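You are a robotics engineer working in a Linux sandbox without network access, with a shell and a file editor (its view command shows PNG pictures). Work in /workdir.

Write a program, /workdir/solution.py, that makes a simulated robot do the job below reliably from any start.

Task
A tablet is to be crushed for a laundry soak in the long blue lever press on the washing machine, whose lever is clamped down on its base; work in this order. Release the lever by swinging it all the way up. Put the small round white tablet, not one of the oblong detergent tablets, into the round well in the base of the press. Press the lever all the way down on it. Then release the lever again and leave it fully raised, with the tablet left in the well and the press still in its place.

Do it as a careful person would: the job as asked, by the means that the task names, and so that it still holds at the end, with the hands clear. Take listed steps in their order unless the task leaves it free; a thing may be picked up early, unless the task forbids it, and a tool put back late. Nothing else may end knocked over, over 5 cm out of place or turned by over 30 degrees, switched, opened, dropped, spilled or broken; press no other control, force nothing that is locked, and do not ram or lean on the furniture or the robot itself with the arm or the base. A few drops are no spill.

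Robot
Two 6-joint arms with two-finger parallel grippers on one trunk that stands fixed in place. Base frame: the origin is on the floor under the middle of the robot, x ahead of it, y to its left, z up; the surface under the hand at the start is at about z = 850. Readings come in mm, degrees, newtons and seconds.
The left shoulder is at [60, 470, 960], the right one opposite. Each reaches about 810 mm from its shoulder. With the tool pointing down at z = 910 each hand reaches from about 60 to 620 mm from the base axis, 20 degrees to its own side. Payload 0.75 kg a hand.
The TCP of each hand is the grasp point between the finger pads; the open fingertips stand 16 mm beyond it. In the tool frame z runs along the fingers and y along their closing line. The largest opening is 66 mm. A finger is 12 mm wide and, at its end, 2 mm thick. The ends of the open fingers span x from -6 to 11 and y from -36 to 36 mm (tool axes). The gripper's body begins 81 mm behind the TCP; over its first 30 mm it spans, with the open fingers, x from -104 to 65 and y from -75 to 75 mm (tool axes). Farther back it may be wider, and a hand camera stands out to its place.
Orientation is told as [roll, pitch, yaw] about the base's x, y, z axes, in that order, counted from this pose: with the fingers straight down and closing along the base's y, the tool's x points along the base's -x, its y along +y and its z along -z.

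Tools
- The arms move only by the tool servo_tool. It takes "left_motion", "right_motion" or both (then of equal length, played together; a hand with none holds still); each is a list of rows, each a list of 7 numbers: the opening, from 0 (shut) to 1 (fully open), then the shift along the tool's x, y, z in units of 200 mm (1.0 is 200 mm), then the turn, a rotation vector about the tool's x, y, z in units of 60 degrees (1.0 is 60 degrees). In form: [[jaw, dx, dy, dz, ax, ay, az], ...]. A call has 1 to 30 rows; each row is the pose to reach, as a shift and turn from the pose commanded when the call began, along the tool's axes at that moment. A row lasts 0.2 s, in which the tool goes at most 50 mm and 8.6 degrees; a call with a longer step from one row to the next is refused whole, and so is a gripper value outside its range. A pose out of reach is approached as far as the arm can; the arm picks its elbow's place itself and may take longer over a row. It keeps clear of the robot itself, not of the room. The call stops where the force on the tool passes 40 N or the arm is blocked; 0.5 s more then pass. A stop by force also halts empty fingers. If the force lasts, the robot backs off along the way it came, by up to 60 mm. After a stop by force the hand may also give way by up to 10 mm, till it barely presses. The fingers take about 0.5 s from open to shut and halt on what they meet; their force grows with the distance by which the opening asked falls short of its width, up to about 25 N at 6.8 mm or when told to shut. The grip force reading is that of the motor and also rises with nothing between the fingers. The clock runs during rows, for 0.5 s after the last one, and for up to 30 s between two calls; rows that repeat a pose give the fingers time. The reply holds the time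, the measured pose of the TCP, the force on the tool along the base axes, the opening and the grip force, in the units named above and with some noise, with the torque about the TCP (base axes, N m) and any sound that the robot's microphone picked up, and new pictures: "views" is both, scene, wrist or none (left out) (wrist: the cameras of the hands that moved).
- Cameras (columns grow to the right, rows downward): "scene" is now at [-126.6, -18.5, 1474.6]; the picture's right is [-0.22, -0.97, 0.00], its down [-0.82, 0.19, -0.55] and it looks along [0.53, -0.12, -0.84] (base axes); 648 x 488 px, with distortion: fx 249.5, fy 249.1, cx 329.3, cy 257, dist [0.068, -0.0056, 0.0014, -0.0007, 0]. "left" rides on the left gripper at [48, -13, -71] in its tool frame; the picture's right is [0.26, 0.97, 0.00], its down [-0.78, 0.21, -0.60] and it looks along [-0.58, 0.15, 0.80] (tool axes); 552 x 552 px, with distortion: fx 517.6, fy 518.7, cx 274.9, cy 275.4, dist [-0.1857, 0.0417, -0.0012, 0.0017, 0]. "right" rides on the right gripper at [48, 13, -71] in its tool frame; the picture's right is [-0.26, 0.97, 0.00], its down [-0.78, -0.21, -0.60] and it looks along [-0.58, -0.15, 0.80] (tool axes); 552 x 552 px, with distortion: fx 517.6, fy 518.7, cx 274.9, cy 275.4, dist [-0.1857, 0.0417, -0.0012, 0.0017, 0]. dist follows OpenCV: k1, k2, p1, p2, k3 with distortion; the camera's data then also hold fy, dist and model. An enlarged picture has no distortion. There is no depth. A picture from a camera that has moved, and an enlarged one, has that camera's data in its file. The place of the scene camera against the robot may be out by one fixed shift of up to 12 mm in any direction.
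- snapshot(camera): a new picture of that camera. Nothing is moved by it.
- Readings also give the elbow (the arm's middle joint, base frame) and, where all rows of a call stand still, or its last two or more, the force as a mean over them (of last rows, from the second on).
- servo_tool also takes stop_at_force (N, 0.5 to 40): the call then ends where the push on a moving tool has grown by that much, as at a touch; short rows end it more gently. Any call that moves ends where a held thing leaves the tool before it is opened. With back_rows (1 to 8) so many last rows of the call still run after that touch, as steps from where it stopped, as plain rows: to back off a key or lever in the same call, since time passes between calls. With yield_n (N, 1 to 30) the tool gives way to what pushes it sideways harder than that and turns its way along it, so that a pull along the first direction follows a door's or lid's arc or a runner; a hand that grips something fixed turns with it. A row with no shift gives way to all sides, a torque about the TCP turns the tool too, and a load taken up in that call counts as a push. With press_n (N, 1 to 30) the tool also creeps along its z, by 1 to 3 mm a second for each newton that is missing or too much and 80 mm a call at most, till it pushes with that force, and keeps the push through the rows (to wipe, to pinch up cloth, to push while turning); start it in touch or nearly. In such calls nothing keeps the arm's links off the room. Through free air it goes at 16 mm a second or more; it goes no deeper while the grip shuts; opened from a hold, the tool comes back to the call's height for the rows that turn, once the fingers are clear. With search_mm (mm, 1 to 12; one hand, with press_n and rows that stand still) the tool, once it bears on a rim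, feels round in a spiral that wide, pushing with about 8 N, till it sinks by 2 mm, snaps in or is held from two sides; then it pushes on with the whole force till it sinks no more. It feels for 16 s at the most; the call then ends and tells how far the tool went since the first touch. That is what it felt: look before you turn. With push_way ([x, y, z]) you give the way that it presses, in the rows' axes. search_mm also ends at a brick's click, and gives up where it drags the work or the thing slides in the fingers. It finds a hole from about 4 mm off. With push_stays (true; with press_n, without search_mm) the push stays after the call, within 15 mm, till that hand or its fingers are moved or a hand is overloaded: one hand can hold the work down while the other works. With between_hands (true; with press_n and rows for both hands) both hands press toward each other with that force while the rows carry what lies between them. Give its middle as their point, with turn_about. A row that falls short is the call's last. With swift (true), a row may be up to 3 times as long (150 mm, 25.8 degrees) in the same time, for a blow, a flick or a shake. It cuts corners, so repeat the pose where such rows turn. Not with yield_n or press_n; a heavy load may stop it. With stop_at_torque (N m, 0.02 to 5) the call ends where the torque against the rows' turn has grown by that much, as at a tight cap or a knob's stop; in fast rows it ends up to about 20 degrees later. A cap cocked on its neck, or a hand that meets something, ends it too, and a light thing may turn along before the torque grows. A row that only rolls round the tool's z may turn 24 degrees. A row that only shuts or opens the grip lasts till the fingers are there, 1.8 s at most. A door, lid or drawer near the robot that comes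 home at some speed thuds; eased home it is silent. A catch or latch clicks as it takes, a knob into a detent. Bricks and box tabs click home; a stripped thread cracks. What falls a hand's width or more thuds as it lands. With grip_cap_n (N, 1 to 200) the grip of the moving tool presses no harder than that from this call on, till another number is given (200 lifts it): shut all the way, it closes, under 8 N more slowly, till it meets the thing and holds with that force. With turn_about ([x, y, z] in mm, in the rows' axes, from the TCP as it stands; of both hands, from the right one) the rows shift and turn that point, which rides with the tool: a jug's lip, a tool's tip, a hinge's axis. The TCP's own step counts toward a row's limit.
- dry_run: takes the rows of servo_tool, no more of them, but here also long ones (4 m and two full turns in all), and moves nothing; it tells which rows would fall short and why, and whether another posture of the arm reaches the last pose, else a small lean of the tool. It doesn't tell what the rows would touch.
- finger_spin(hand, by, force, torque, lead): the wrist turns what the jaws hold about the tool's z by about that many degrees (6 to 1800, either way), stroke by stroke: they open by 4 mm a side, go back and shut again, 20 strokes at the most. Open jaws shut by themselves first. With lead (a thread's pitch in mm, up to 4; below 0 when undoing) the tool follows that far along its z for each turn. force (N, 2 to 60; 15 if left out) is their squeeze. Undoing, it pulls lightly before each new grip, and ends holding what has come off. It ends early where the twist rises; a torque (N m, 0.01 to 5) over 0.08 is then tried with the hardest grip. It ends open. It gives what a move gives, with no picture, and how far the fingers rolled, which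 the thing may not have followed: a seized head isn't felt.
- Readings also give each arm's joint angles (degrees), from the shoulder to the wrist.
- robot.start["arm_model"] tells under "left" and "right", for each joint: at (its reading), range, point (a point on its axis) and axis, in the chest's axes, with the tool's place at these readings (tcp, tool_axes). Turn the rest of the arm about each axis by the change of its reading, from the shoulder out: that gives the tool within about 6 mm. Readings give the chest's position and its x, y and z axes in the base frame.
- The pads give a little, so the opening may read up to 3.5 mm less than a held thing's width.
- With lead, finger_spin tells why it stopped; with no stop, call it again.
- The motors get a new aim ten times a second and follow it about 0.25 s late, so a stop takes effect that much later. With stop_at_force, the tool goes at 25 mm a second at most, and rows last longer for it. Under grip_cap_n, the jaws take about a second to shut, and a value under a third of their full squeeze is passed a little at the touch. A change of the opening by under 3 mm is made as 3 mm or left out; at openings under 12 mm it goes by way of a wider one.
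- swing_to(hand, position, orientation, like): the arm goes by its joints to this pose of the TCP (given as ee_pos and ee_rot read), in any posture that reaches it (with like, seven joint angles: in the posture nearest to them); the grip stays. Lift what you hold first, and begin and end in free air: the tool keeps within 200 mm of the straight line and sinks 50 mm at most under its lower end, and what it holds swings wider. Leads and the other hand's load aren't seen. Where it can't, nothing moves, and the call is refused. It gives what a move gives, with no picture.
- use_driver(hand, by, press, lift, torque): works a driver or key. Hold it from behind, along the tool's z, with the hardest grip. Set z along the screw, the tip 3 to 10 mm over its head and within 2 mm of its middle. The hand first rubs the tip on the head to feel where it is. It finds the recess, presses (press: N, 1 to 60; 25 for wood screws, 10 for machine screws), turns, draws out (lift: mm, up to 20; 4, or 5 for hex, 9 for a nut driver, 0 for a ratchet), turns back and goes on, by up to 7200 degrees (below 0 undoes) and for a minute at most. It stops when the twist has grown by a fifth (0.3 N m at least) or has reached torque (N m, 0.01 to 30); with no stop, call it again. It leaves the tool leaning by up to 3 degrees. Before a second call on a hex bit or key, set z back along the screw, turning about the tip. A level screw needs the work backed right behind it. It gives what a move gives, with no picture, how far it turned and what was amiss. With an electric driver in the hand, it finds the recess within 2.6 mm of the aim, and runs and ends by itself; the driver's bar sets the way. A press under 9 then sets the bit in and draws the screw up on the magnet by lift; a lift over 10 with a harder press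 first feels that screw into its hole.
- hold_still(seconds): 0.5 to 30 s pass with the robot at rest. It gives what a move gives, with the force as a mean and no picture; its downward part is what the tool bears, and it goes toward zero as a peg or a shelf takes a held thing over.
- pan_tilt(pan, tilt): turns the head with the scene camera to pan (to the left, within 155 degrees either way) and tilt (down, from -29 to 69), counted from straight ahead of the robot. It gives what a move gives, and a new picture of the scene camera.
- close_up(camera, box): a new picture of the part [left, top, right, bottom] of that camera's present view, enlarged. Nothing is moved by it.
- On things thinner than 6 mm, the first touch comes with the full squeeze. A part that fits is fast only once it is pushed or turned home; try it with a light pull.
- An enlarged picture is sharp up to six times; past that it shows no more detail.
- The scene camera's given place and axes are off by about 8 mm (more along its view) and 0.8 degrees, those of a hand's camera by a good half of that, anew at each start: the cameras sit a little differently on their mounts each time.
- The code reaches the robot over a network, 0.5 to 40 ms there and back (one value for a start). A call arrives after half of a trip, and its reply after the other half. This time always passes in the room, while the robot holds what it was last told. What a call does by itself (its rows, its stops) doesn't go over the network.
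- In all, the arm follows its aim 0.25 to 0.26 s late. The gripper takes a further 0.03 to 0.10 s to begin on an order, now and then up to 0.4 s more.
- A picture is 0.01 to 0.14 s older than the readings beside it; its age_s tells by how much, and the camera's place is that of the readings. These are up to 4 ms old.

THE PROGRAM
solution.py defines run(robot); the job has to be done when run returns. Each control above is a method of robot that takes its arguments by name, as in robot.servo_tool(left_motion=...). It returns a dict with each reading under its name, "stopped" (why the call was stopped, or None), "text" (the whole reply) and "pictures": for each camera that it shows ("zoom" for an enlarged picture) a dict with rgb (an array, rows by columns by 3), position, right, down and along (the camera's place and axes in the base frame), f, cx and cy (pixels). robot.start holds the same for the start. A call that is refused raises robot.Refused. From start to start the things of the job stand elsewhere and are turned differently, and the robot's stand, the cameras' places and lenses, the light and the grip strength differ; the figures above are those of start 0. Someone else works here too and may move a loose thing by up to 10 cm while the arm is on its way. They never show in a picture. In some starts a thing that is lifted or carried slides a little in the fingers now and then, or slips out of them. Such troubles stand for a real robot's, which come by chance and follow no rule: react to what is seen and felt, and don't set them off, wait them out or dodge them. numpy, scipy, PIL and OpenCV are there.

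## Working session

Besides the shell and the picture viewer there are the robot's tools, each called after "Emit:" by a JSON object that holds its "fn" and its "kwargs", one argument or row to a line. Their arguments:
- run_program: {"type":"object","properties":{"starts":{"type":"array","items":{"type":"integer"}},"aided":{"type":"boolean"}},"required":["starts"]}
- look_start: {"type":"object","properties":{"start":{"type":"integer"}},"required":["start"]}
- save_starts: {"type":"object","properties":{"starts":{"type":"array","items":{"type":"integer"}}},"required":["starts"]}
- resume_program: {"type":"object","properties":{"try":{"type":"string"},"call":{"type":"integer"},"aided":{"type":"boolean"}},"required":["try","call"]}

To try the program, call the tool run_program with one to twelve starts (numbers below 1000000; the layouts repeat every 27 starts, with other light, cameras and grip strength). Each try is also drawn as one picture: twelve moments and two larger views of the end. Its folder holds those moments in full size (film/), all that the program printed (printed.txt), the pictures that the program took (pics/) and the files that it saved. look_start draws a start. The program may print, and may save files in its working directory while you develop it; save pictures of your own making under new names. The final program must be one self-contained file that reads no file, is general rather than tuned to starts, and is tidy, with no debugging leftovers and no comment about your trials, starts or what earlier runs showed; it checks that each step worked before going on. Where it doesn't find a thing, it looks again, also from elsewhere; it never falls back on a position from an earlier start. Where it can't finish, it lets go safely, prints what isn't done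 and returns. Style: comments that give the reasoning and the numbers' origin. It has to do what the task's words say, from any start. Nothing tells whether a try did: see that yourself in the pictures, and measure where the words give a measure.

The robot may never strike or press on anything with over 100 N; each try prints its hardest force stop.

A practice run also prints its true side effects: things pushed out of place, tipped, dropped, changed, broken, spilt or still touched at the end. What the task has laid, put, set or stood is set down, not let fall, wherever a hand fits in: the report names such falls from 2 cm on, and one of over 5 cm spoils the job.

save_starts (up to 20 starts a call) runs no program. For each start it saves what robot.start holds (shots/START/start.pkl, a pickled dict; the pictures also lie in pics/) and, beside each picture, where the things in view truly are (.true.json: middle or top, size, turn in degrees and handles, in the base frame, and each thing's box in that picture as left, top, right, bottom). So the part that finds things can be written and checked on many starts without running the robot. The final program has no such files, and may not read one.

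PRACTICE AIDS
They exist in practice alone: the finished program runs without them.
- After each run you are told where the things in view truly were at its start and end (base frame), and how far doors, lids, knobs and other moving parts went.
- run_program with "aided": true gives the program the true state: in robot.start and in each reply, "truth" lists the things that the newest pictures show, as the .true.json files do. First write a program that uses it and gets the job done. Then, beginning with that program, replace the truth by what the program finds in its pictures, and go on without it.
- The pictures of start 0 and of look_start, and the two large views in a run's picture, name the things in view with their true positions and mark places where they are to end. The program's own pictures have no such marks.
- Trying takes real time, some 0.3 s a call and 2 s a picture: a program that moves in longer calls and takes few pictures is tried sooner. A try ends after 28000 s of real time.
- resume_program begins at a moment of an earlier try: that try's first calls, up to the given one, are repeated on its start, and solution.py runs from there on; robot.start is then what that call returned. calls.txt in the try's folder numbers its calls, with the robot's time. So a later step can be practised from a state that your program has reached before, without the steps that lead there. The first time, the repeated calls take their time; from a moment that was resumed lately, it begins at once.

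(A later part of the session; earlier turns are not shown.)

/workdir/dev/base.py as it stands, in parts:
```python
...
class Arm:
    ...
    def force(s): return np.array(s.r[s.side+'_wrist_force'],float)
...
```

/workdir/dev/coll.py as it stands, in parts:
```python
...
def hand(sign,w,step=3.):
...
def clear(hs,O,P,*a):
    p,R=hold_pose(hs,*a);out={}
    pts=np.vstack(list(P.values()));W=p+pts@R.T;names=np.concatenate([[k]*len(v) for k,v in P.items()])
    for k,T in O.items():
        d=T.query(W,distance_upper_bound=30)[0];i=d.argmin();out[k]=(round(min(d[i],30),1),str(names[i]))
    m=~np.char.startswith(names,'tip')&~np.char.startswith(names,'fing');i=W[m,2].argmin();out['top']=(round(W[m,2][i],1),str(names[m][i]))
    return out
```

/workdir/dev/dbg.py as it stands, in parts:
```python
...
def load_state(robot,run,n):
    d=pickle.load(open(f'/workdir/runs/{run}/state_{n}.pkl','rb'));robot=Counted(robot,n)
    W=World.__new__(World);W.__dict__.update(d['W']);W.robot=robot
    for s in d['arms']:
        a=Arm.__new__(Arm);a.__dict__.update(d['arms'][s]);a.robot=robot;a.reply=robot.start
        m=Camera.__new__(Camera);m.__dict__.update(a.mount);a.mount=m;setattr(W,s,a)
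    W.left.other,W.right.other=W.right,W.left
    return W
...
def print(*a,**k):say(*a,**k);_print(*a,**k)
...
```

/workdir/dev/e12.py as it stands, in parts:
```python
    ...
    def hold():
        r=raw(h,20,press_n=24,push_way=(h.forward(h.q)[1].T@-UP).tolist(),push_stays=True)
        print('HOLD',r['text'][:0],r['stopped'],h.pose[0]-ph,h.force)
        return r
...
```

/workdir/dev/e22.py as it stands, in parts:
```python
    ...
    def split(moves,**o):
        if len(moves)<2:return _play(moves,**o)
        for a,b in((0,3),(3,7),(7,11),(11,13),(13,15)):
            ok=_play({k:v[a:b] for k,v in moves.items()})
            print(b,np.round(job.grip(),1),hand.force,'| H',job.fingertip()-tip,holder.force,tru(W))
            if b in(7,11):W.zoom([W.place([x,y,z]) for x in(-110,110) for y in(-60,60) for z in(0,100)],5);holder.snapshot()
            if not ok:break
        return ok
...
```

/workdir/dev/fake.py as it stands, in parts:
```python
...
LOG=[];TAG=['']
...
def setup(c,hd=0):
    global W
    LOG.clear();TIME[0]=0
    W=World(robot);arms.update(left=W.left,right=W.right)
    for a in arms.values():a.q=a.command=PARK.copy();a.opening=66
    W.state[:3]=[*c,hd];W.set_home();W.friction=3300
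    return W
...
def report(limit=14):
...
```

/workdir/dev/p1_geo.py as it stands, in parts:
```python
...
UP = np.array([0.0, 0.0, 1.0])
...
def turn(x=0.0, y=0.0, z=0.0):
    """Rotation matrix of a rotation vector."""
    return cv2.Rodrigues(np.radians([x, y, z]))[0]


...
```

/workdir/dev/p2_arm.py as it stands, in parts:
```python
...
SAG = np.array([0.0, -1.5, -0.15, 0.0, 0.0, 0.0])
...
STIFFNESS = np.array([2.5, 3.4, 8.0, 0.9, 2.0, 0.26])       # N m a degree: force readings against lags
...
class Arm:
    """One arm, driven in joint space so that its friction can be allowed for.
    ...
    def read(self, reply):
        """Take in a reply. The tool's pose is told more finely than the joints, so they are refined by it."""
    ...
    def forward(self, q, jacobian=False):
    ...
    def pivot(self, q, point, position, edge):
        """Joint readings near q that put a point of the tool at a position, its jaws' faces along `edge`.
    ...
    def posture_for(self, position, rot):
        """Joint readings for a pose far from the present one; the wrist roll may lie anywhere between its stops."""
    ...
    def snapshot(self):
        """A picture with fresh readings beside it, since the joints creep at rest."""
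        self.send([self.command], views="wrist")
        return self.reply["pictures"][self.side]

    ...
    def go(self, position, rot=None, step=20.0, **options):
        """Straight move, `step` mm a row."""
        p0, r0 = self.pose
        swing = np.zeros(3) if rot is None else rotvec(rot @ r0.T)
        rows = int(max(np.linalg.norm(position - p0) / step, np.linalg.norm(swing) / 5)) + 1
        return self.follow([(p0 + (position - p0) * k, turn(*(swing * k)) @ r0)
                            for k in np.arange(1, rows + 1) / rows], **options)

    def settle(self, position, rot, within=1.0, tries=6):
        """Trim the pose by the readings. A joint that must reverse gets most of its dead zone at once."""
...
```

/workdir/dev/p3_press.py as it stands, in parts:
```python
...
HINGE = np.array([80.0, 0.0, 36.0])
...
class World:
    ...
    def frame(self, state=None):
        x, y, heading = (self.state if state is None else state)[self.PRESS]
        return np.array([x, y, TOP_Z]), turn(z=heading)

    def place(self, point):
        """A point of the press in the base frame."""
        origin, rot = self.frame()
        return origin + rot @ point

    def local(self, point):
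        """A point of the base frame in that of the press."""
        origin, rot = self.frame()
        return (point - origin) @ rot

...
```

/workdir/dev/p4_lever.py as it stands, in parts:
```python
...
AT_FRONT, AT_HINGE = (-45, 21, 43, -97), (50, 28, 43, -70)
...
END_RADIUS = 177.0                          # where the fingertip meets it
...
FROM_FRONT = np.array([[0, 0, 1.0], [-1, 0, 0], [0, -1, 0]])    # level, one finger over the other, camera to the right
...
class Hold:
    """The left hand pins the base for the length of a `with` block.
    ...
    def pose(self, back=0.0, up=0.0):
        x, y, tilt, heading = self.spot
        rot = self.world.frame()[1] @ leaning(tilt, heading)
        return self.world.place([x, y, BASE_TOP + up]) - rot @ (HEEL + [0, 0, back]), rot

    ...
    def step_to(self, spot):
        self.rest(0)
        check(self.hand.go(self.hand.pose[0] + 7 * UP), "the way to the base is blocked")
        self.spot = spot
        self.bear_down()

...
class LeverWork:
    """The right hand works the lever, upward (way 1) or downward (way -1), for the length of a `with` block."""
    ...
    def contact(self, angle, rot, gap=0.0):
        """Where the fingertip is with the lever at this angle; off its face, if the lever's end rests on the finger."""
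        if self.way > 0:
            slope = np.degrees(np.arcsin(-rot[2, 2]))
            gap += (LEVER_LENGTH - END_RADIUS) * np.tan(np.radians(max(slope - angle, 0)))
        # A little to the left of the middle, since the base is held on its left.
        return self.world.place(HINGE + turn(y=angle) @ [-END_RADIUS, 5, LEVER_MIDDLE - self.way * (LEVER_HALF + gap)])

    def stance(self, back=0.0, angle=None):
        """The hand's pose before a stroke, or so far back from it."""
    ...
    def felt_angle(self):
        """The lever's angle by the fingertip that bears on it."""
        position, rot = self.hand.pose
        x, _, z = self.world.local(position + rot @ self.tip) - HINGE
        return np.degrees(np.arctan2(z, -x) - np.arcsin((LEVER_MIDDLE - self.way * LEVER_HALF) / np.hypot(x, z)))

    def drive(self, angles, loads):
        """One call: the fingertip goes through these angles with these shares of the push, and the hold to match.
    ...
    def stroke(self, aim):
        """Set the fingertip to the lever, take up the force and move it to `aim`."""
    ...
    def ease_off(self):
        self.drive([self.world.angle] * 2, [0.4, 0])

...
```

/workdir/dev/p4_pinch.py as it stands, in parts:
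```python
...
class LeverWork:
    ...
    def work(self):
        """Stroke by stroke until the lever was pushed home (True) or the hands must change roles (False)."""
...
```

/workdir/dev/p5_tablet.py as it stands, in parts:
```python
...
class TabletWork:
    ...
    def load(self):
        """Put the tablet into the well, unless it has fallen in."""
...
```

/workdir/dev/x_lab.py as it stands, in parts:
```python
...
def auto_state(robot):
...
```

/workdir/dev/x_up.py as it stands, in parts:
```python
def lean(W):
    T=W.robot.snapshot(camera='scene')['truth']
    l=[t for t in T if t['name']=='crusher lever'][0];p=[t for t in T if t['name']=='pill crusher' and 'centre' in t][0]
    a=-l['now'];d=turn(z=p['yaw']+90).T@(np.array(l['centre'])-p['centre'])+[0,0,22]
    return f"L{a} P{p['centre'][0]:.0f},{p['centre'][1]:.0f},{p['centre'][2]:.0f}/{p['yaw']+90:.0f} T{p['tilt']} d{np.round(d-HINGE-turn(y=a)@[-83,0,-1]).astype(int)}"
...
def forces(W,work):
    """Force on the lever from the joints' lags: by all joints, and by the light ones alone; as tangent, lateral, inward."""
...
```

```bash
cd /workdir/dev; cat > e82.py <<'E'
def run(robot):
    W=load_state(robot,*auto_state(robot));W.friction=4300;W.pinning=30
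    R,L=W.right,W.left
    with Hold(W,(-62,21,43,-97)) as hold, LeverWork(hold,1) as work:
        work.stroke(38);work.ease_off()
        hold.step_to((-60,4,43,-100))
        work.stroke(52);work.ease_off()
        work.stroke(W.angle+2)
        for aim in (58,62,66):
            work.drive([aim]*3,[1,1,1]);print(aim,lean(W),forces(W,work))
            if aim==58:print([l for l in R.reply['text'].split('\n') if 'mean' in l],[k for k in R.reply if 'force' in k])
            for i in range(4):
                r=robot.snapshot(camera='scene') if i%2 else robot.hold_still(seconds=.5)
                if 'right_wrist_force' in r:
                    R.read(r);L.read(r);print('  ',R.force.round(),(R.command-R.q-SAG).round(2).tolist(),L.force.round(),(L.command-L.q-SAG).round(1))
        work.ease_off()
        print('off',R.force.round(),(R.command-R.q-SAG).round(2).tolist(),L.force.round(),(L.command-L.q-SAG).round(1),R.q,L.q)
E
./mk.sh p1_geo.py p2_arm.py p3_press.py p4_lever.py p5_tablet.py p6_main.py dbg.py h55.py x_pulse.py x_lab.py x_up.py e82.py
```

```text
(no output)
```

Emit:
{"fn": "resume_program", "kwargs": {
  "try": "138_start53",
  "call": 328,
  "aided": true
}}

```text
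start 53: the program ran to its end; ended at 466 s after 82 calls; force stops 1, the hardest at 40 N; side effects: none; picture: runs/144_start53/film.png
truly, at the start (base frame, mm): crusher lever middle [437.0, 53.0, 885.0], turned to 0.0 degrees (shut -100.0, open 0.0); tablet middle [430.0, -67.0, 879.0], turned 90.0 degrees; pill crusher top [470.0, 53.0, 863.0], turned -90.0 degrees; button middle [450.0, 153.0, 852.0], turned 90.0 degrees; pill crusher middle [440.0, 53.0, 872.0], turned -90.0 degrees; sponge middle [500.0, -280.0, 866.0]; cleaning cloth middle [468.0, 402.0, 853.0], its own corners [[579.0, 288.0, 854.0], [584.0, 505.0, 853.0], [364.0, 512.0, 854.0], [359.0, 294.0, 853.0]], 100% lying open; washing machine soap drawer middle [390.0, 116.0, 770.0], slid to 0.0 (shut 0.0, open 200.0); tumble dryer start button middle [287.0, 305.0, 760.0], slid to -0.0 (shut 0.0, open 2.0); dosing cup middle [600.0, 193.0, 880.0], turned 90.0 degrees; gall soap bar middle [430.0, -67.0, 863.0], turned 90.0 degrees; washing machine start button middle [307.0, -325.0, 760.0], slid to -0.0 (shut 0.0, open 2.0); bottle cap middle [700.0, 73.0, 1063.0], turned -90.0 degrees; tumble dryer power button middle [287.0, 410.0, 760.0], slid to -0.0 (shut 0.0, open 2.0)
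truly, at the end (base frame, mm): crusher lever middle [486.0, 52.0, 959.0], turned to -62.9 degrees (shut -100.0, open 0.0); pill crusher top [474.0, 52.0, 863.0], turned -89.0 degrees; button middle [450.0, 153.0, 852.0], turned 90.0 degrees; gall soap bar middle [431.0, -65.0, 863.0], turned 90.0 degrees; pill crusher middle [444.0, 51.0, 872.0], turned -89.0 degrees; cleaning cloth middle [468.0, 402.0, 853.0], its own corners [[579.0, 288.0, 854.0], [584.0, 505.0, 853.0], [364.0, 512.0, 854.0], [359.0, 294.0, 853.0]], 100% lying open; washing machine soap drawer middle [390.0, 116.0, 770.0], slid to 0.0 (shut 0.0, open 200.0); dosing cup middle [600.0, 193.0, 880.0], turned 90.0 degrees; sponge middle [500.0, -280.0, 866.0]; washing machine program dial middle [299.0, -65.0, 776.0], turned to -0.0 degrees (shut 0.0, open 315.0); laundry liquid bottle middle [700.0, 73.0, 959.0], turned -90.0 degrees; bottle cap middle [700.0, 73.0, 1063.0], turned -90.0 degrees; tablet tub middle [720.0, -147.0, 872.0], turned 90.0 degrees; face cloth middle [728.0, 402.0, 853.0], its own corners [[827.0, 298.0, 853.0], [833.0, 496.0, 854.0], [634.0, 502.0, 854.0], [628.0, 305.0, 854.0]], 100% lying open; detergent tablet middle [741.0, -117.0, 861.0], turned 96.0 degrees; detergent tablet middle [741.0, -177.0, 861.0], turned 90.0 degrees
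truly, parts that move: crusher lever turns from -100 (shut) to 0 (open) degrees: 0 at the start, -63.2 to 0 on the way, -62.9 at the end; washing machine soap drawer slides from 0 (shut) to 200 (open) mm: 0 at the start, 0 to 0 on the way, 0 at the end; tumble dryer start button slides from 0 (shut) to 2 (open) mm: -0 at the start, -0 to -0 on the way, -0 at the end; washing machine start button slides from 0 (shut) to 2 (open) mm: -0 at the start, -0 to -0 on the way, -0 at the end; tumble dryer power button slides from 0 (shut) to 2 (open) mm: -0 at the start, -0 to -0 on the way, -0 at the end; washing machine program dial turns from 0 (shut) to 315 (open) degrees: -0 at the start, -0 to -0 on the way, -0 at the end; spray bottle trigger turns from 0 (shut) to 20 (open) degrees: -0 at the start, -0 to -0 on the way, -0 at the end; washer tap turns from 0 (shut) to 90 (open) degrees: 90 at the start, 90 to 90 on the way, 90 at the end
58 L58.0 P442,50,873/1 T0 d[ 1  0 -1] F[23.  1.  4.] res[ 0.  -1.  -0.5 -0.   0.   0.2] sv[0.66, 0.21, 0.16] dq[-0.   0.2  0.3 -0.9  0.1 -0.4]
['left_mean force: [12.16, 5.88, 28.45]', 'right_mean force: [-16.97, 23.76, -8.16]'] ['left_wrist_force', 'left_mean force', 'left_gripper_force', 'right_wrist_force', 'right_mean force', 'right_gripper_force']
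   [-18.  26.  -8.] [-4.52, -2.38, -0.99, -3.93, -0.47, 0.41] [11.  6. 29.] [ 2.7  4.8  1.5 -2.7  1.4  0.4]
   [-17.  25.  -9.] [-4.51, -2.41, -0.99, -3.82, -0.51, 0.23] [12.  5. 29.] [ 2.7  4.8  1.5 -2.7  1.4  0.4]
62 L61.2 P442,50,873/1 T0 d[ 1  0 -1] F[24.  2.  5.] res[ 0.  -1.  -0.6 -0.   0.   0.1] sv[0.67, 0.21, 0.16] dq[ 0.2  0.2  0.5 -0.8  0.2 -0.4]
   [-19.  20.  -8.] [-4.9, -2.05, -1.12, -3.65, -0.5, 0.27] [12.  7. 28.] [ 2.8  4.8  1.6 -2.3  1.5  0. ]
   [-20.  21.  -8.] [-4.89, -2.11, -1.07, -3.53, -0.57, 0.2] [13.  5. 27.] [ 2.8  4.8  1.6 -2.2  1.4  0. ]
66 L63.2 P444,51,872/1 T0 d[0 0 0] F[-3. -3. -1.] res[ 0.   0.  -0.  -0.   0.   0.1] sv[0.67, 0.2, 0.16] dq[ 0.7 -0.   0.8 -0.   0.6 -0.4]
   [ 1.  1. -1.] [-0.01, -0.02, 0.04, -0.01, -0.02, 0.01] [-0.  0.  9.] [ 0.1  1.5  0.3 -1.1 -0.1  0.1]
   [-0.  1.  0.] [-0.01, -0.02, 0.04, -0.0, -0.02, 0.01] [-0.  1.  9.] [ 0.1  1.5  0.3 -1.1 -0.1  0.1]
off [3. 3. 2.] [0.14, -0.0, -0.6, 0.37, 0.13, -0.48] [-1.  2. 10.] [ 0.   1.5  0.4 -0.9 -0.1 -0. ] [ 70.7  45.2  47.  -74.7  71.5  -3.7] [39.5 28.  96.9 50.3 45.2 80.9]
```

```bash
cd /workdir/dev; sed -n 1,40p fake.py | cut -c1-170; cat > t_f.py <<'E'
exec(open('/workdir/dev/fake.py').read())
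W=setup((440,53),0);R=W.right
np.set_printoptions(precision=2,suppress=True,linewidth=160)
q=np.array([70.7,45.2,47.,-74.7,71.5,-3.7])
p,rot,jac=R.forward(q,jacobian=True)
J=np.hstack([np.degrees(jac[:3]).T/1000,jac[3:].T])
print(p,J)
for lag in ([-4.52,-2.38,-0.99,-3.93,-0.47,0.41],[-4.9,-2.05,-1.12,-3.65,-0.5,0.27]):
    print(-np.linalg.solve(J,np.array(lag)*STIFFNESS))
print(R.limits)
E
python t_f.py
```

```text
# kinematic stand-in: records hand poses of the whole plan, reports reach and clearance
exec(open('/workdir/dev/coll.py').read())
exec(open('/workdir/dev/p4_lever.py').read())
import os
if os.path.exists('/workdir/dev/p5_tablet.py'):exec(open('/workdir/dev/p5_tablet.py').read())
tru=lambda w:''
say=note=keep=mark=heard=trutab=lambda *a:''
LOG=[];TAG=['']
_strain=Arm.strain
Arm.strain=lambda s,q,*a,**k:np.zeros(6)
DRAG=DRAG*0;SAG=SAG*0
def play(moves,**o):
    A=list(moves);T=0
    for step in np.stack([moves[a] for a in A],axis=1):
        n=1
        for a,c in zip(A,step):
            (p0,r0),(p1,r1)=a.forward(a.q),a.forward(c);n=max(n,int(max(np.linalg.norm(p1-p0)/48,np.linalg.norm(rotvec(r1@r0.T))/8.3))+1)
        T+=.2*n
        for a,c in zip(A,step):a.q=a.command=c;a.width=a.opening
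        LOG.append((TAG[0],W.angle,{s:(a.q.copy(),a.opening) for s,a in arms.items()},[a.side for a in A]))
    TIME[0]+=T+.5
    return True
TIME=[0]
def _swing(s,q):s.q=s.command=q;TIME[0]+=1
Arm.swing=_swing
def _look(s,arm,angle_spread=1,view=None):TIME[0]+=1.5
World.look=_look
def setup(c,hd=0):
    global W
    LOG.clear();TIME[0]=0
    W=World(robot);arms.update(left=W.left,right=W.right)
    for a in arms.values():a.q=a.command=PARK.copy();a.opening=66
    W.state[:3]=[*c,hd];W.set_home();W.friction=3300
    return W
HC={}
def hpts(sign,w):
    k=(sign,round(w))
    if k not in HC:
        P=hand(sign,w,5.);HC[k]=(np.vstack(list(P.values())),np.concatenate([[n]*len(v) for n,v in P.items()]))
    return HC[k]
[ 436.06   51.16 1065.07] [[-0.52  0.38  0.    0.    0.    1.  ]
 [ 0.03  0.1  -0.62 -0.94  0.33  0.  ]
 [-0.02 -0.06 -0.36 -0.94  0.33 -0.  ]
 [-0.05  0.01 -0.18  0.33  0.94 -0.04]
 [-0.   -0.2  -0.01 -0.26  0.05 -0.96]
 [ 0.    0.    0.    0.96 -0.01 -0.26]]
[-30.18 -20.73 -20.28   0.79  -1.68   3.37]
[-37.72 -36.63 -23.41   1.63  -2.96   6.37]
[[-171. -100.    6. -171. -101. -171.]
 [ 171.   66.  174.  171.  122.  171.]]
```

```bash
cd /workdir/dev; cat > t_g.py <<'E'
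exec(open('/workdir/dev/fake.py').read())
np.set_printoptions(precision=0,suppress=True,linewidth=170)
def sens(R,q):
    p,rot,jac=R.forward(q,jacobian=True)
    J=np.hstack([np.degrees(jac[:3]).T/1000,jac[3:].T])
    return np.linalg.norm(np.linalg.inv(J)[:3,2])*4   # N of reading for 4 Nm at the elbow
for c in ((383,0),(440,53),(490,56),(490,-50)):
    W=setup(c,0);R=W.right;h=Hold(W,AT_FRONT);w=LeverWork(h,1)
    for a0,a1 in ((0,38),(38,60),(60,82),(82,105)):
        out=[]
        for hd in (0,10,20,30):
            dip=np.interp(a0,[0,40,72],[30,25,10]);rot=turn(z=hd)@turn(y=dip)@FROM_FRONT
            try:
                q=q0=R.posture_for(w.contact(a0,rot,5)-rot@w.tip,rot)
                for a in np.linspace(a0,a1,8):q=R.pivot(q,w.tip,w.contact(a,R.forward(q)[1]),np.array([0,1.,0]))
                z=R.forward(q)[1][:,2]
                out.append(f'e{q0[2]:3.0f} s{sens(R,q0):3.0f}>{sens(R,q):3.0f} h{np.degrees(np.arctan2(z[1],z[0])):3.0f} d{-np.degrees(np.arcsin(z[2])):3.0f} w{q[4]:3.0f}')
            except Slip:out.append('-'*28)
        print(c,f'{a0:2d}',' | '.join(out))
E
python t_g.py
```

```text
(383, 0)  0 e 85 s 22> 22 h -0 d -5 w 89 | e 94 s 20> 20 h  8 d -5 w 82 | e102 s 19> 19 h 15 d -5 w 77 | e108 s 18> 18 h 22 d -5 w 71
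(383, 0) 38 e 78 s 24> 24 h  1 d 11 w 74 | e 87 s 21> 21 h 10 d 11 w 64 | e 95 s 20> 20 h 19 d 11 w 54 | e102 s 19> 19 h 28 d 11 w 43
(383, 0) 60 e 74 s 25> 25 h  5 d  8 w 65 | e 85 s 22> 22 h 15 d  8 w 52 | e 93 s 20> 20 h 26 d  8 w 39 | e100 s 19> 19 h 42 d  8 w 21
(383, 0) 82 e 68 s 28> 28 h  9 d 11 w 51 | e 80 s 24> 24 h 22 d 11 w 35 | e 88 s 21> 22 h 36 d 10 w 18 | e 95 s 20> 21 h 33 d  7 w 23
(440, 53)  0 e 63 s 30> 30 h -1 d -5 w 83 | e 74 s 25> 25 h  7 d -5 w 76 | e 83 s 22> 22 h 15 d -5 w 70 | e 90 s 21> 21 h 22 d -5 w 64
(440, 53) 38 e 52 s 38> 38 h  2 d 11 w 70 | e 66 s 29> 29 h 11 d 11 w 59 | e 76 s 25> 25 h 20 d 11 w 48 | e 83 s 22> 22 h 29 d 11 w 37
(440, 53) 60 e 45 s 45> 45 h  6 d  8 w 61 | e 61 s 31> 31 h 16 d  8 w 47 | e 72 s 26> 26 h 29 d  8 w 31 | e 80 s 23> 25 h 33 d  8 w 25
(440, 53) 82 e 29 s 88> 88 h 11 d 11 w 51 | e 52 s 38> 38 h 25 d 11 w 31 | e 64 s 30> 32 h 33 d  8 w 18 | e 73 s 26> 32 h 30 d  5 w 23
(490, 56)  0 e 56 s 35> 35 h -1 d -5 w 78 | e 68 s 28> 28 h  7 d -5 w 71 | e 77 s 24> 24 h 14 d -5 w 65 | e 84 s 22> 22 h 21 d -5 w 59
(490, 56) 38 e 42 s 50> 50 h  3 d 11 w 65 | e 58 s 33> 33 h 12 d 11 w 54 | e 69 s 27> 27 h 21 d 11 w 42 | e 76 s 25> 25 h 31 d 11 w 29
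(490, 56) 60 e 29 s 84> 84 h  8 d  8 w 56 | e 52 s 38> 38 h 19 d  8 w 40 | e 64 s 30> 30 h 33 d  8 w 20 | e 72 s 26> 30 h 30 d  8 w 25
(490, 56) 82 ---------------------------- | e 36 s 63> 63 h 30 d 11 w 24 | e 52 s 38> 52 h 27 d  5 w 24 | e 61 s 31> 48 h 27 d  3 w 24
(490, -50)  0 e 92 s 20> 20 h -1 d -5 w 78 | e100 s 19> 19 h  6 d -5 w 73 | e106 s 18> 18 h 14 d -5 w 68 | e111 s 17> 17 h 20 d -5 w 63
(490, -50) 38 e 84 s 22> 22 h  4 d 11 w 58 | e 92 s 20> 20 h 13 d 11 w 47 | e 98 s 19> 19 h 23 d 11 w 35 | e103 s 18> 19 h 31 d 11 w 24
(490, -50) 60 e 78 s 24> 24 h 10 d  8 w 45 | e 87 s 22> 22 h 23 d  8 w 28 | e 94 s 20> 21 h 27 d  8 w 23 | e 99 s 19> 22 h 25 d 11 w 23
(490, -50) 82 e 68 s 28> 28 h 19 d 11 w 26 | e 78 s 24> 26 h 22 d  8 w 23 | e 85 s 22> 26 h 22 d  6 w 24 | e 89 s 21> 25 h 25 d  6 w 19
```

```bash
cd /workdir/dev; cat > t_m.py <<'E'
exec(open('/workdir/dev/fake.py').read())
import glob,pickle
np.set_printoptions(precision=2,suppress=True,linewidth=170)
m=robot.start['arm_model']['right']
for k in m:print(k,m[k])
W=setup((440,53),0);R=W.right
for f in sorted(glob.glob('/workdir/shots/*/start.pkl'))[:6]:
    s=pickle.load(open(f,'rb'))
    class X:start=s
    A=Arm(X,'right');print(s['right_joint angles'],A.q-np.array(s['right_joint angles'])[A.JOINTS], s['arm_model']['right']['at'])
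E
python t_m.py
```

```text
at [50.03, 10.21, 0.0, 58.21, -0.03, 112.2, 49.88]
range [[-175.0, 175.0], [-104.0, 70.0], [0.0, 0.0], [2.0, 178.0], [-175.0, 175.0], [-105.0, 126.0], [-175.0, 175.0]]
point [[60.0, -470.0, -48.0], [60.0, -470.0, 0.0], [60.0, -470.0, 0.0], [131.8, -384.3, 284.7], [251.3, -241.8, 358.2], [311.0, -170.5, 395.0], [310.3, -171.4, 290.2]]
axis [[0.0, 0.0, 1.0], [-0.7664, 0.6423, 0.0], [0.0, 0.0, 0.0], [-0.7664, 0.6423, 0.0], [0.5974, 0.7127, 0.3677], [-0.7663, 0.6425, -0.0005], [-0.0066, -0.0087, -0.9999]]
slides [False, False, False, False, False, False, False]
tcp [309.8, -172.2, 195.2]
tool_axes [[-1.0, -0.0016, 0.0059], [-0.0016, 1.0, -0.0087], [-0.0058, -0.0087, -0.9999]]
[50.0, 10.2, 0.0, 58.2, 0.0, 112.2, 49.9] [ 0.06 -0.02  0.1  -0.06 -0.07 -0.01] [50.03, 10.21, 0.0, 58.21, -0.03, 112.2, 49.88]
[60.1, 19.7, 0.0, 44.3, 0.0, 116.7, 60.0] [ 0.06  0.04 -0.03 -0.    0.   -0.07] [60.14, 19.74, 0.0, 44.26, -0.01, 116.71, 59.95]
[49.8, 8.3, 0.0, 60.8, 0.1, 111.4, 49.7] [-0.05  0.06 -0.05 -0.01  0.08 -0.07] [49.75, 8.3, 0.0, 60.83, 0.11, 111.44, 49.68]
[59.9, 15.5, 0.0, 50.7, 0.0, 114.5, 59.7] [-0.1  -0.02 -0.05  0.05 -0.02 -0.03] [59.86, 15.49, 0.0, 50.65, 0.0, 114.47, 59.72]
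[49.9, 8.9, 0.0, 60.2, 0.0, 111.6, 49.8] [-0.03  0.03 -0.11  0.02  0.06 -0.07] [49.86, 8.89, 0.0, 60.16, 0.01, 111.61, 49.76]
[59.8, 14.2, 0.0, 52.5, -0.1, 113.8, 59.7] [ 0.07  0.07 -0.01  0.05 -0.    0.04] [59.84, 14.25, 0.0, 52.5, -0.07, 113.79, 59.69]
```

```bash
cd /workdir/dev; cat > e83.py <<'E'
HD=[0]
def _stance(self,back=0.0,angle=None):
    angle=self.world.angle if angle is None else angle
    dip=np.interp(angle,[0,40,72],[28,25,10])
    rot,gap=turn(z=HD[0])@turn(y=dip)@FROM_FRONT,4+angle/25
    return self.contact(angle,rot,gap)-rot@(self.tip+[0,0,back])+0.4*max(back-25,0)*UP,rot
LeverWork.stance=_stance
def show(W,work):
    R=W.right;_,_,jac=R.forward(R.q,jacobian=True);J=np.hstack([np.degrees(jac[:3]).T/1000,jac[3:].T])
    tau=-J@np.r_[R.force,R.torque]
    f=lambda a:' '.join(f'{v:.1f}' for v in a)
    print(f'{W.angle:.0f}',lean(W)[:-12],'R',R.force.round(),'tau/K',f(tau/STIFFNESS),'lag',f(R.command-R.q-SAG),'dq',f((R.q-work.aimed)[1:3]),'e',R.reply['right_joint angles'][3])
def run(robot):
    W=load_state(robot,*auto_state(robot));W.friction=4300;W.pinning=30
    R,L=W.right,W.left
    with Hold(W,(-62,21,43,-97)) as hold, LeverWork(hold,1) as work:
        work.stroke(38);work.ease_off()
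        hold.step_to((-60,4,43,-100))
        for hd,aims in ((0,(46,52)),(20,(60,66,72)),(20,(79,86,93,100,105))):
            HD[0]=hd
            R.go(*work.stance(12));R.go(*work.stance(),step=10);R.settle(*work.stance(),within=1.5,tries=3)
            hold.pinned,work.aimed,work.lag=L.q,R.q,R.command-R.q-SAG
            work.drive([W.angle]*2,[.1,.1]);show(W,work)
            work.drive([W.angle]*3,[.6,1,1]);show(W,work)
            for aim in aims:
                ok=work.drive([aim]*3,[1,1,1]);print(aim,end='> ');show(W,work);W.pinning=30
                if not ok:break
            work.ease_off()
E
./mk.sh p1_geo.py p2_arm.py p3_press.py p4_lever.py p5_tablet.py p6_main.py dbg.py h55.py x_pulse.py x_lab.py x_up.py e83.py
```

```text
(no output)
```

Emit:
{"fn": "resume_program", "kwargs": {
  "try": "138_start53",
  "call": 328,
  "aided": true
}}

```text
start 53: the program ran to its end; ended at 472 s after 94 calls; force stops 1, the hardest at 40 N; side effects: none; picture: runs/145_start53/film.png
truly, at the start (base frame, mm): crusher lever middle [437.0, 53.0, 885.0], turned to 0.0 degrees (shut -100.0, open 0.0); tablet middle [430.0, -67.0, 879.0], turned 90.0 degrees; pill crusher top [470.0, 53.0, 863.0], turned -90.0 degrees; button middle [450.0, 153.0, 852.0], turned 90.0 degrees; pill crusher middle [440.0, 53.0, 872.0], turned -90.0 degrees; sponge middle [500.0, -280.0, 866.0]; cleaning cloth middle [468.0, 402.0, 853.0], its own corners [[579.0, 288.0, 854.0], [584.0, 505.0, 853.0], [364.0, 512.0, 854.0], [359.0, 294.0, 853.0]], 100% lying open; washing machine soap drawer middle [390.0, 116.0, 770.0], slid to 0.0 (shut 0.0, open 200.0); tumble dryer start button middle [287.0, 305.0, 760.0], slid to -0.0 (shut 0.0, open 2.0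); dosing cup middle [600.0, 193.0, 880.0], turned 90.0 degrees; gall soap bar middle [430.0, -67.0, 863.0], turned 90.0 degrees; washing machine start button middle [307.0, -325.0, 760.0], slid to -0.0 (shut 0.0, open 2.0); bottle cap middle [700.0, 73.0, 1063.0], turned -90.0 degrees; tumble dryer power button middle [287.0, 410.0, 760.0], slid to -0.0 (shut 0.0, open 2.0)
truly, at the end (base frame, mm): crusher lever middle [493.0, 55.0, 964.0], turned to -70.5 degrees (shut -100.0, open 0.0); pill crusher top [471.0, 54.0, 863.0], turned -88.0 degrees; button middle [450.0, 153.0, 852.0], turned 90.0 degrees; gall soap bar middle [431.0, -65.0, 863.0], turned 90.0 degrees; pill crusher middle [441.0, 52.0, 872.0], turned -88.0 degrees; cleaning cloth middle [468.0, 402.0, 853.0], its own corners [[579.0, 288.0, 854.0], [584.0, 505.0, 853.0], [364.0, 512.0, 854.0], [359.0, 294.0, 853.0]], 100% lying open; washing machine soap drawer middle [390.0, 116.0, 770.0], slid to 0.0 (shut 0.0, open 200.0); dosing cup middle [600.0, 193.0, 880.0], turned 90.0 degrees; sponge middle [500.0, -280.0, 866.0]; washing machine program dial middle [299.0, -65.0, 776.0], turned to -0.0 degrees (shut 0.0, open 315.0); laundry liquid bottle middle [700.0, 73.0, 959.0], turned -90.0 degrees; bottle cap middle [700.0, 73.0, 1063.0], turned -90.0 degrees; tablet tub middle [720.0, -147.0, 872.0], turned 90.0 degrees; face cloth middle [728.0, 402.0, 853.0], its own corners [[827.0, 298.0, 853.0], [833.0, 496.0, 854.0], [634.0, 502.0, 854.0], [628.0, 305.0, 854.0]], 100% lying open; detergent tablet middle [741.0, -117.0, 861.0], turned 96.0 degrees; detergent tablet middle [741.0, -177.0, 861.0], turned 90.0 degrees
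truly, parts that move: crusher lever turns from -100 (shut) to 0 (open) degrees: 0 at the start, -70.7 to 0 on the way, -70.5 at the end; washing machine soap drawer slides from 0 (shut) to 200 (open) mm: 0 at the start, 0 to 0 on the way, 0 at the end; tumble dryer start button slides from 0 (shut) to 2 (open) mm: -0 at the start, -0 to -0 on the way, -0 at the end; washing machine start button slides from 0 (shut) to 2 (open) mm: -0 at the start, -0 to -0 on the way, -0 at the end; tumble dryer power button slides from 0 (shut) to 2 (open) mm: -0 at the start, -0 to -0 on the way, -0 at the end; washing machine program dial turns from 0 (shut) to 315 (open) degrees: -0 at the start, -0 to -0 on the way, -0 at the end; spray bottle trigger turns from 0 (shut) to 20 (open) degrees: -0 at the start, -0 to -0 on the way, -0 at the end; washer tap turns from 0 (shut) to 90 (open) degrees: 90 at the start, 90 to 90 on the way, 90 at the end
38 L37.5 P441,50,872/1 R [-2.  4. -2.] tau/K -0.7 -0.4 -0.1 -0.7 0.1 0.0 lag -0.5 -0.4 0.1 -1.5 -0.5 0.2 dq 0.1 -0.2 e 50.7
39 L38.6 P441,51,872/1 R [ -8.  36. -14.] tau/K -6.2 -3.1 -0.2 -5.1 3.3 -1.1 lag -3.5 -3.4 -1.2 -4.7 -0.1 -0.6 dq 0.1 0.3 e 51.1
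46> 46 L45.9 P441,51,872/1 R [-21.  -2. -21.] tau/K -3.9 -3.5 -1.0 -7.0 -0.6 -0.9 lag -4.1 -3.1 -0.8 -5.0 -0.3 0.4 dq 0.2 -0.1 e 50.9
52> 51 L51.6 P441,51,872/1 R [-18.  14. -14.] tau/K -5.6 -2.8 -0.6 -5.3 1.2 -0.8 lag -4.5 -2.7 -0.9 -4.8 -0.2 0.4 dq 0.1 0.1 e 50.9
51 L51.6 P441,51,872/1 R [ 2.  8. -0.] tau/K -1.0 -0.3 0.1 -0.2 1.0 -0.8 lag -0.6 -0.2 -0.3 -1.0 0.6 -0.2 dq -0.1 0.2 e 72.8
51 L51.9 P441,51,872/0 R [-17.  13. -16.] tau/K -5.3 -3.0 -0.7 -4.3 1.9 -2.1 lag -4.2 -2.7 -1.2 -3.6 1.1 -1.3 dq 0.0 0.3 e 73.0
60> 59 L59.3 P441,51,873/1 T0 R [-21.  12. -12.] tau/K -6.0 -2.3 -0.6 -3.6 1.8 -2.0 lag -5.0 -2.2 -1.0 -3.9 0.6 -0.5 dq 0.1 0.2 e 72.9
66> 63 L64.5 P442,51,873/1 R [-25.  10. -10.] tau/K -6.6 -2.0 -0.6 -3.2 1.8 -1.6 lag -5.6 -1.8 -0.9 -3.6 0.3 -0.5 dq 0.2 0.2 e 72.9
72> 67 L67.8 P442,51,874/1 T2 R [-33.   5. -10.] tau/K -7.5 -1.6 -0.7 -3.1 1.7 -1.7 lag -6.7 -1.4 -0.8 -3.8 0.2 0.3 dq 0.2 0.2 e 72.9
67 L68.5 P443,51,872/1 R [ 1. 10.  0.] tau/K -1.3 -0.4 0.1 0.1 0.7 -0.1 lag -0.4 -0.2 -0.0 -0.6 -0.2 0.4 dq 0.0 -0.0 e 69.5
68 L68.5 P444,51,873/1 T0 R [-15.  18.  -7.] tau/K -5.8 -1.8 -0.3 -2.5 2.2 -2.1 lag -4.6 -1.7 -0.6 -2.6 0.8 -1.0 dq 0.1 -0.0 e 69.6
79> 71 L70.3 P450,54,872/2 R [-1. -6. -0.] tau/K 0.6 0.1 -0.1 -0.2 -0.3 -0.0 lag -0.1 -0.0 0.1 -0.1 -0.1 0.1 dq 0.1 0.2 e 69.9
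```

```bash
cd /workdir/dev; cat > t_pin2.py <<'E'
exec(open('/workdir/dev/fake.py').read())
HD=[0]
def _stance(self,back=0.0,angle=None):
    angle=self.world.angle if angle is None else angle
    dip=np.interp(angle,[0,40,72],[28,25,10])
    rot,gap=turn(z=HD[0])@turn(y=dip)@FROM_FRONT,4+angle/25
    return self.contact(angle,rot,gap)-rot@(self.tip+[0,0,back])+0.4*max(back-25,0)*UP,rot
LeverWork.stance=_stance
def one(c,spot,a0,a1):
    W=setup(c[:2],c[2]);W.angle=a0;TAG[0]='stroke'
    h=Hold(W,spot);L,R=W.left,W.right
    try:
        L.q=L.command=L.posture_for(*h.pose());L.opening=0;h.pinned=L.q
        w=LeverWork(h,1);R.q=R.command=R.posture_for(*w.stance(25));LOG.clear()
        w.stroke(a1)
    except Slip as e:return 'X'
    r=report(41)
    return ' '.join(f'{k[1]}{v[0]:.0f}' for k,v in r.items() if v[0]<25 and k[1] not in('r-press',))
for c in ((383,0,0),(440,53,0),(490,-50,0)):
  for spot in ((-60,0,43,-100),(-60,-20,43,-100),(-60,-20,50,-100)):
    o=[]
    for a0,a1,hd in ((50,75,10),(55,78,10),(75,105,10)):
        HD[0]=hd;o.append(f'{a0}: {one(c,spot,a0,a1)}')
    print(c,spot,' | '.join(o))
E
python t_pin2.py; sed -n 40,80p fake.py | cut -c1-200
```

```text
(383, 0, 0) (-60, 0, 43, -100) 50: l-top13 | 55: l-top13 | 75: l-top13
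(383, 0, 0) (-60, -20, 43, -100) 50: hands21 l-top13 | 55: l-top13 | 75: l-top13
(383, 0, 0) (-60, -20, 50, -100) 50: l-top-7 | 55: l-top-7 | 75: l-top-7
(440, 53, 0) (-60, 0, 43, -100) 50: l-top13 | 55: l-top13 | 75: l-top13
(440, 53, 0) (-60, -20, 43, -100) 50: hands21 l-top13 | 55: l-top13 | 75: l-top13
(440, 53, 0) (-60, -20, 50, -100) 50: l-top-7 | 55: l-top-7 | 75: l-top-7
(490, -50, 0) (-60, 0, 43, -100) 50: l-top13 | 55: l-top13 | 75: l-top13
(490, -50, 0) (-60, -20, 43, -100) 50: hands21 l-top13 l-limit23 | 55: l-top13 l-limit23 | 75: l-top13 l-limit23
(490, -50, 0) (-60, -20, 50, -100) 50: l-top-7 l-limit24 | 55: l-top-7 l-limit24 | 75: l-top-7 l-limit24
    return HC[k]
a_=np.radians(np.arange(0,360,15))
cyl=lambda x,y,r,z0,z1:surf([(x+r*np.cos(t),y+r*np.sin(t),z) for t in a_ for z in(z0,z1)],4)
OB={k:cKDTree(v) for k,v in dict(soap=surf(box((-37,17),(-161,-79),(0,26))),tablet=cyl(-10,-120,9,26,32),cup=cyl(160,140,30,0,60),bottle=cyl(260,20,45,0,221),sponge=surf(box((55,145),(-315,-245),(0,32
    base=surf(box((-100,100),(-37.5,37.5),(0,11))),cheek=np.vstack([surf(box((60,95),(19*s,26*s),(11,45)),2) for s in(1,-1)]+[cyl(30,0,27,11,19)])).items()}
LEV=cKDTree(np.vstack([surf(box((-190,10),(-15,15),(-4,6))),cyl(-50,0,18,-21,-4)]))
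def report(limit=14):
    O,Rp=W.frame();res={}
    for tag,ang,st,mov in LOG:
        P={}
        for s,(q,w) in st.items():
            p,R=arms[s].forward(q);pts,names=hpts(arms[s].sign,w);P[s]=((p+pts@R.T-O)@Rp,names,p+pts@R.T)
        def put(k,d,names):
            i=d.argmin();key=(tag,k)
            if d[i]<res.get(key,(99,))[0]:res[key]=(round(d[i]),str(names[i]))
        for s in mov:
            X,names,G=P[s];body=~np.char.startswith(names,'tip')
            for k,T in OB.items():put(s[0]+'-'+k,T.query(X[body],distance_upper_bound=40)[0],names[body])
            put(s[0]+'-top',X[body,2],names[body])
            put(s[0]+'-rtable',np.hypot(np.maximum(G[:,0]-150,0),np.maximum(G[:,2]-893,0)),names)
            if 'stroke' not in tag:
                b2=body&~np.char.startswith(names,'fing') if 'in' in tag else body
                put(s[0]+'-lever',LEV.query((X[b2]-HINGE)@turn(y=ang),distance_upper_bound=40)[0],names[b2])
            q=st[s][0];m=np.minimum(q-arms[s].limits[0],arms[s].limits[1]-q);put(s[0]+'-limit',m+8,[f'j{i+1}' for i in range(6)])
        put('hands',cKDTree(P['left'][0]).query(P['right'][0],distance_upper_bound=40)[0],P['right'][1])
    return {k:v for k,v in res.items() if v[0]<limit and k[1]!='l-base'}
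```

```bash
cd /workdir/dev; cat > e84.py <<'E'
HD=[0];PAN=10000
def _stance(self,back=0.0,angle=None):
    angle=self.world.angle if angle is None else angle
    dip=np.interp(angle,[0,40,72],[28,25,10])
    rot,gap=turn(z=HD[0])@turn(y=dip)@FROM_FRONT,4+angle/25
    return self.contact(angle,rot,gap)-rot@(self.tip+[0,0,back])+0.4*max(back-25,0)*UP,rot
LeverWork.stance=_stance
_push=LeverWork.push
def push(self,angle):
    f=_push(self,angle);arm=self.world.place(HINGE+turn(y=angle)@[-END_RADIUS,0,0])-self.hand.shoulder
    side=self.world.frame()[1][:,1]
    return f+side*np.clip((-np.cross(arm,f)[2]-PAN)/np.cross(arm,side)[2],0,8)
LeverWork.push=push
def show(W,work):
    R=W.right;p,r=R.pose
    f=lambda a:' '.join(f'{v:.1f}' for v in a)
    print(f'{work.felt_angle():.1f}',lean(W),'y',W.local(p+r@work.tip)[1].round(1),'R',np.linalg.norm(R.force).round(),np.linalg.norm(W.left.force).round(),'pan',f((R.command-R.q-SAG)[:1]),'Fy',f(work.push(W.angle)[1:2]))
def run(robot):
    W=load_state(robot,*auto_state(robot));W.friction=4200;W.pinning=30
    R,L=W.right,W.left
    with Hold(W,(-62,21,43,-97)) as hold, LeverWork(hold,1) as work:
        work.stroke(38);work.ease_off()
        for hd,spot,aims in ((10,(-62,8,43,-100),(46,52)),(12,(-60,-20,43,-100),(58,64,70,76)),(15,None,(82,88,94,100,105))):
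            HD[0]=hd
            if spot:hold.step_to(spot)
            R.go(*work.stance(12));work.stroke(W.angle+1)
            for aim in aims:
                ok=work.drive([aim]*2,[1,1]);print(aim,end='> ');show(W,work);W.pinning=30
                if not ok:break
            work.ease_off()
E
./mk.sh p1_geo.py p2_arm.py p3_press.py p4_lever.py p5_tablet.py p6_main.py dbg.py h55.py x_pulse.py x_lab.py x_up.py e84.py
```

```text
(no output)
```

Emit:
{"fn": "resume_program", "kwargs": {
  "try": "138_start53",
  "call": 328,
  "aided": true
}}

```text
start 53: the program ran to its end; ended at 481 s after 109 calls; force stops 1, the hardest at 40 N; side effects: none; picture: runs/146_start53/film.png
truly, at the start (base frame, mm): crusher lever middle [437.0, 53.0, 885.0], turned to 0.0 degrees (shut -100.0, open 0.0); tablet middle [430.0, -67.0, 879.0], turned 90.0 degrees; pill crusher top [470.0, 53.0, 863.0], turned -90.0 degrees; button middle [450.0, 153.0, 852.0], turned 90.0 degrees; pill crusher middle [440.0, 53.0, 872.0], turned -90.0 degrees; sponge middle [500.0, -280.0, 866.0]; cleaning cloth middle [468.0, 402.0, 853.0], its own corners [[579.0, 288.0, 854.0], [584.0, 505.0, 853.0], [364.0, 512.0, 854.0], [359.0, 294.0, 853.0]], 100% lying open; washing machine soap drawer middle [390.0, 116.0, 770.0], slid to 0.0 (shut 0.0, open 200.0); tumble dryer start button middle [287.0, 305.0, 760.0], slid to -0.0 (shut 0.0, open 2.0); dosing cup middle [600.0, 193.0, 880.0], turned 90.0 degrees; gall soap bar middle [430.0, -67.0, 863.0], turned 90.0 degrees; washing machine start button middle [307.0, -325.0, 760.0], slid to -0.0 (shut 0.0, open 2.0); bottle cap middle [700.0, 73.0, 1063.0], turned -90.0 degrees; tumble dryer power button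 middle [287.0, 410.0, 760.0], slid to -0.0 (shut 0.0, open 2.0)
truly, at the end (base frame, mm): crusher lever middle [536.0, 57.0, 968.0], turned to -100.0 degrees (shut -100.0, open 0.0); pill crusher top [472.0, 54.0, 863.0], turned -87.0 degrees; button middle [450.0, 153.0, 852.0], turned 90.0 degrees; gall soap bar middle [431.0, -65.0, 863.0], turned 90.0 degrees; pill crusher middle [442.0, 53.0, 872.0], turned -87.0 degrees; cleaning cloth middle [468.0, 402.0, 853.0], its own corners [[579.0, 288.0, 854.0], [584.0, 505.0, 853.0], [364.0, 512.0, 854.0], [359.0, 294.0, 853.0]], 100% lying open; dosing cup middle [600.0, 193.0, 880.0], turned 90.0 degrees; washing machine soap drawer middle [390.0, 116.0, 770.0], slid to 0.0 (shut 0.0, open 200.0); sponge middle [500.0, -280.0, 866.0]; washing machine program dial middle [299.0, -65.0, 776.0], turned to -0.0 degrees (shut 0.0, open 315.0); laundry liquid bottle middle [700.0, 73.0, 959.0], turned -90.0 degrees; bottle cap middle [700.0, 73.0, 1063.0], turned -90.0 degrees; tablet tub middle [720.0, -147.0, 872.0], turned 90.0 degrees; face cloth middle [728.0, 402.0, 853.0], its own corners [[827.0, 298.0, 853.0], [833.0, 496.0, 854.0], [634.0, 502.0, 854.0], [628.0, 305.0, 854.0]], 100% lying open; detergent tablet middle [741.0, -117.0, 861.0], turned 96.0 degrees; tumble dryer program dial middle [279.0, 565.0, 776.0], turned to -0.0 degrees (shut 0.0, open 315.0)
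truly, parts that move: crusher lever turns from -100 (shut) to 0 (open) degrees: 0 at the start, -100 to 0 on the way, -100 at the end; washing machine soap drawer slides from 0 (shut) to 200 (open) mm: 0 at the start, 0 to 0 on the way, 0 at the end; tumble dryer start button slides from 0 (shut) to 2 (open) mm: -0 at the start, -0 to -0 on the way, -0 at the end; washing machine start button slides from 0 (shut) to 2 (open) mm: -0 at the start, -0 to -0 on the way, -0 at the end; tumble dryer power button slides from 0 (shut) to 2 (open) mm: -0 at the start, -0 to -0 on the way, -0 at the end; washing machine program dial turns from 0 (shut) to 315 (open) degrees: -0 at the start, -0 to -0 on the way, -0 at the end; spray bottle trigger turns from 0 (shut) to 20 (open) degrees: -0 at the start, -0 to -0 on the way, -0 at the end; washer tap turns from 0 (shut) to 90 (open) degrees: 90 at the start, 90 to 90 on the way, 90 at the end
46> 45.9 L46.1 P440,51,873/1 T0 d[ 0  0 -1] y 6.3 R 27.0 26.0 pan -3.8 Fy -0.0
52> 51.5 L51.7 P440,50,873/1 T0 d[ 1  0 -1] y 6.1 R 27.0 31.0 pan -4.3 Fy -0.0
58> 57.4 L57.8 P441,50,872/1 T0 d[ 0 -1  0] y 4.9 R 28.0 37.0 pan -4.4 Fy 1.4
64> 63.2 L63.9 P441,50,872/1 T0 d[ 0 -1  0] y 5.3 R 25.0 33.0 pan -4.4 Fy 2.9
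70> 68.6 L69.4 P441,50,872/1 T0 d[ 0 -1  0] y 5.7 R 29.0 37.0 pan -4.7 Fy 4.0
76> 74.8 L75.6 P441,49,872/1 T0 d[0 0 0] y 6.1 R 29.0 34.0 pan -4.7 Fy 4.9
82> 82.8 L83.7 P441,49,872/1 T0 d[0 0 0] y 3.3 R 21.0 33.0 pan -4.1 Fy 5.4
88> 88.5 L89.5 P441,49,872/1 T0 d[1 1 0] y 3.9 R 22.0 32.0 pan -4.2 Fy 5.4
94> 94.5 L95.4 P441,49,872/1 T0 d[ 0  0 -1] y 4.7 R 21.0 33.0 pan -4.4 Fy 5.1
100> 99.9 L100.0 P443,49,872/2 T0 d[1 1 0] y 8.2 R 22.0 32.0 pan -4.6 Fy 4.6
105> 101.1 L100.0 P448,50,872/4 T0 d[ 0 -1  0] y 12.1 R 2.0 10.0 pan 0.0 Fy 4.5
```

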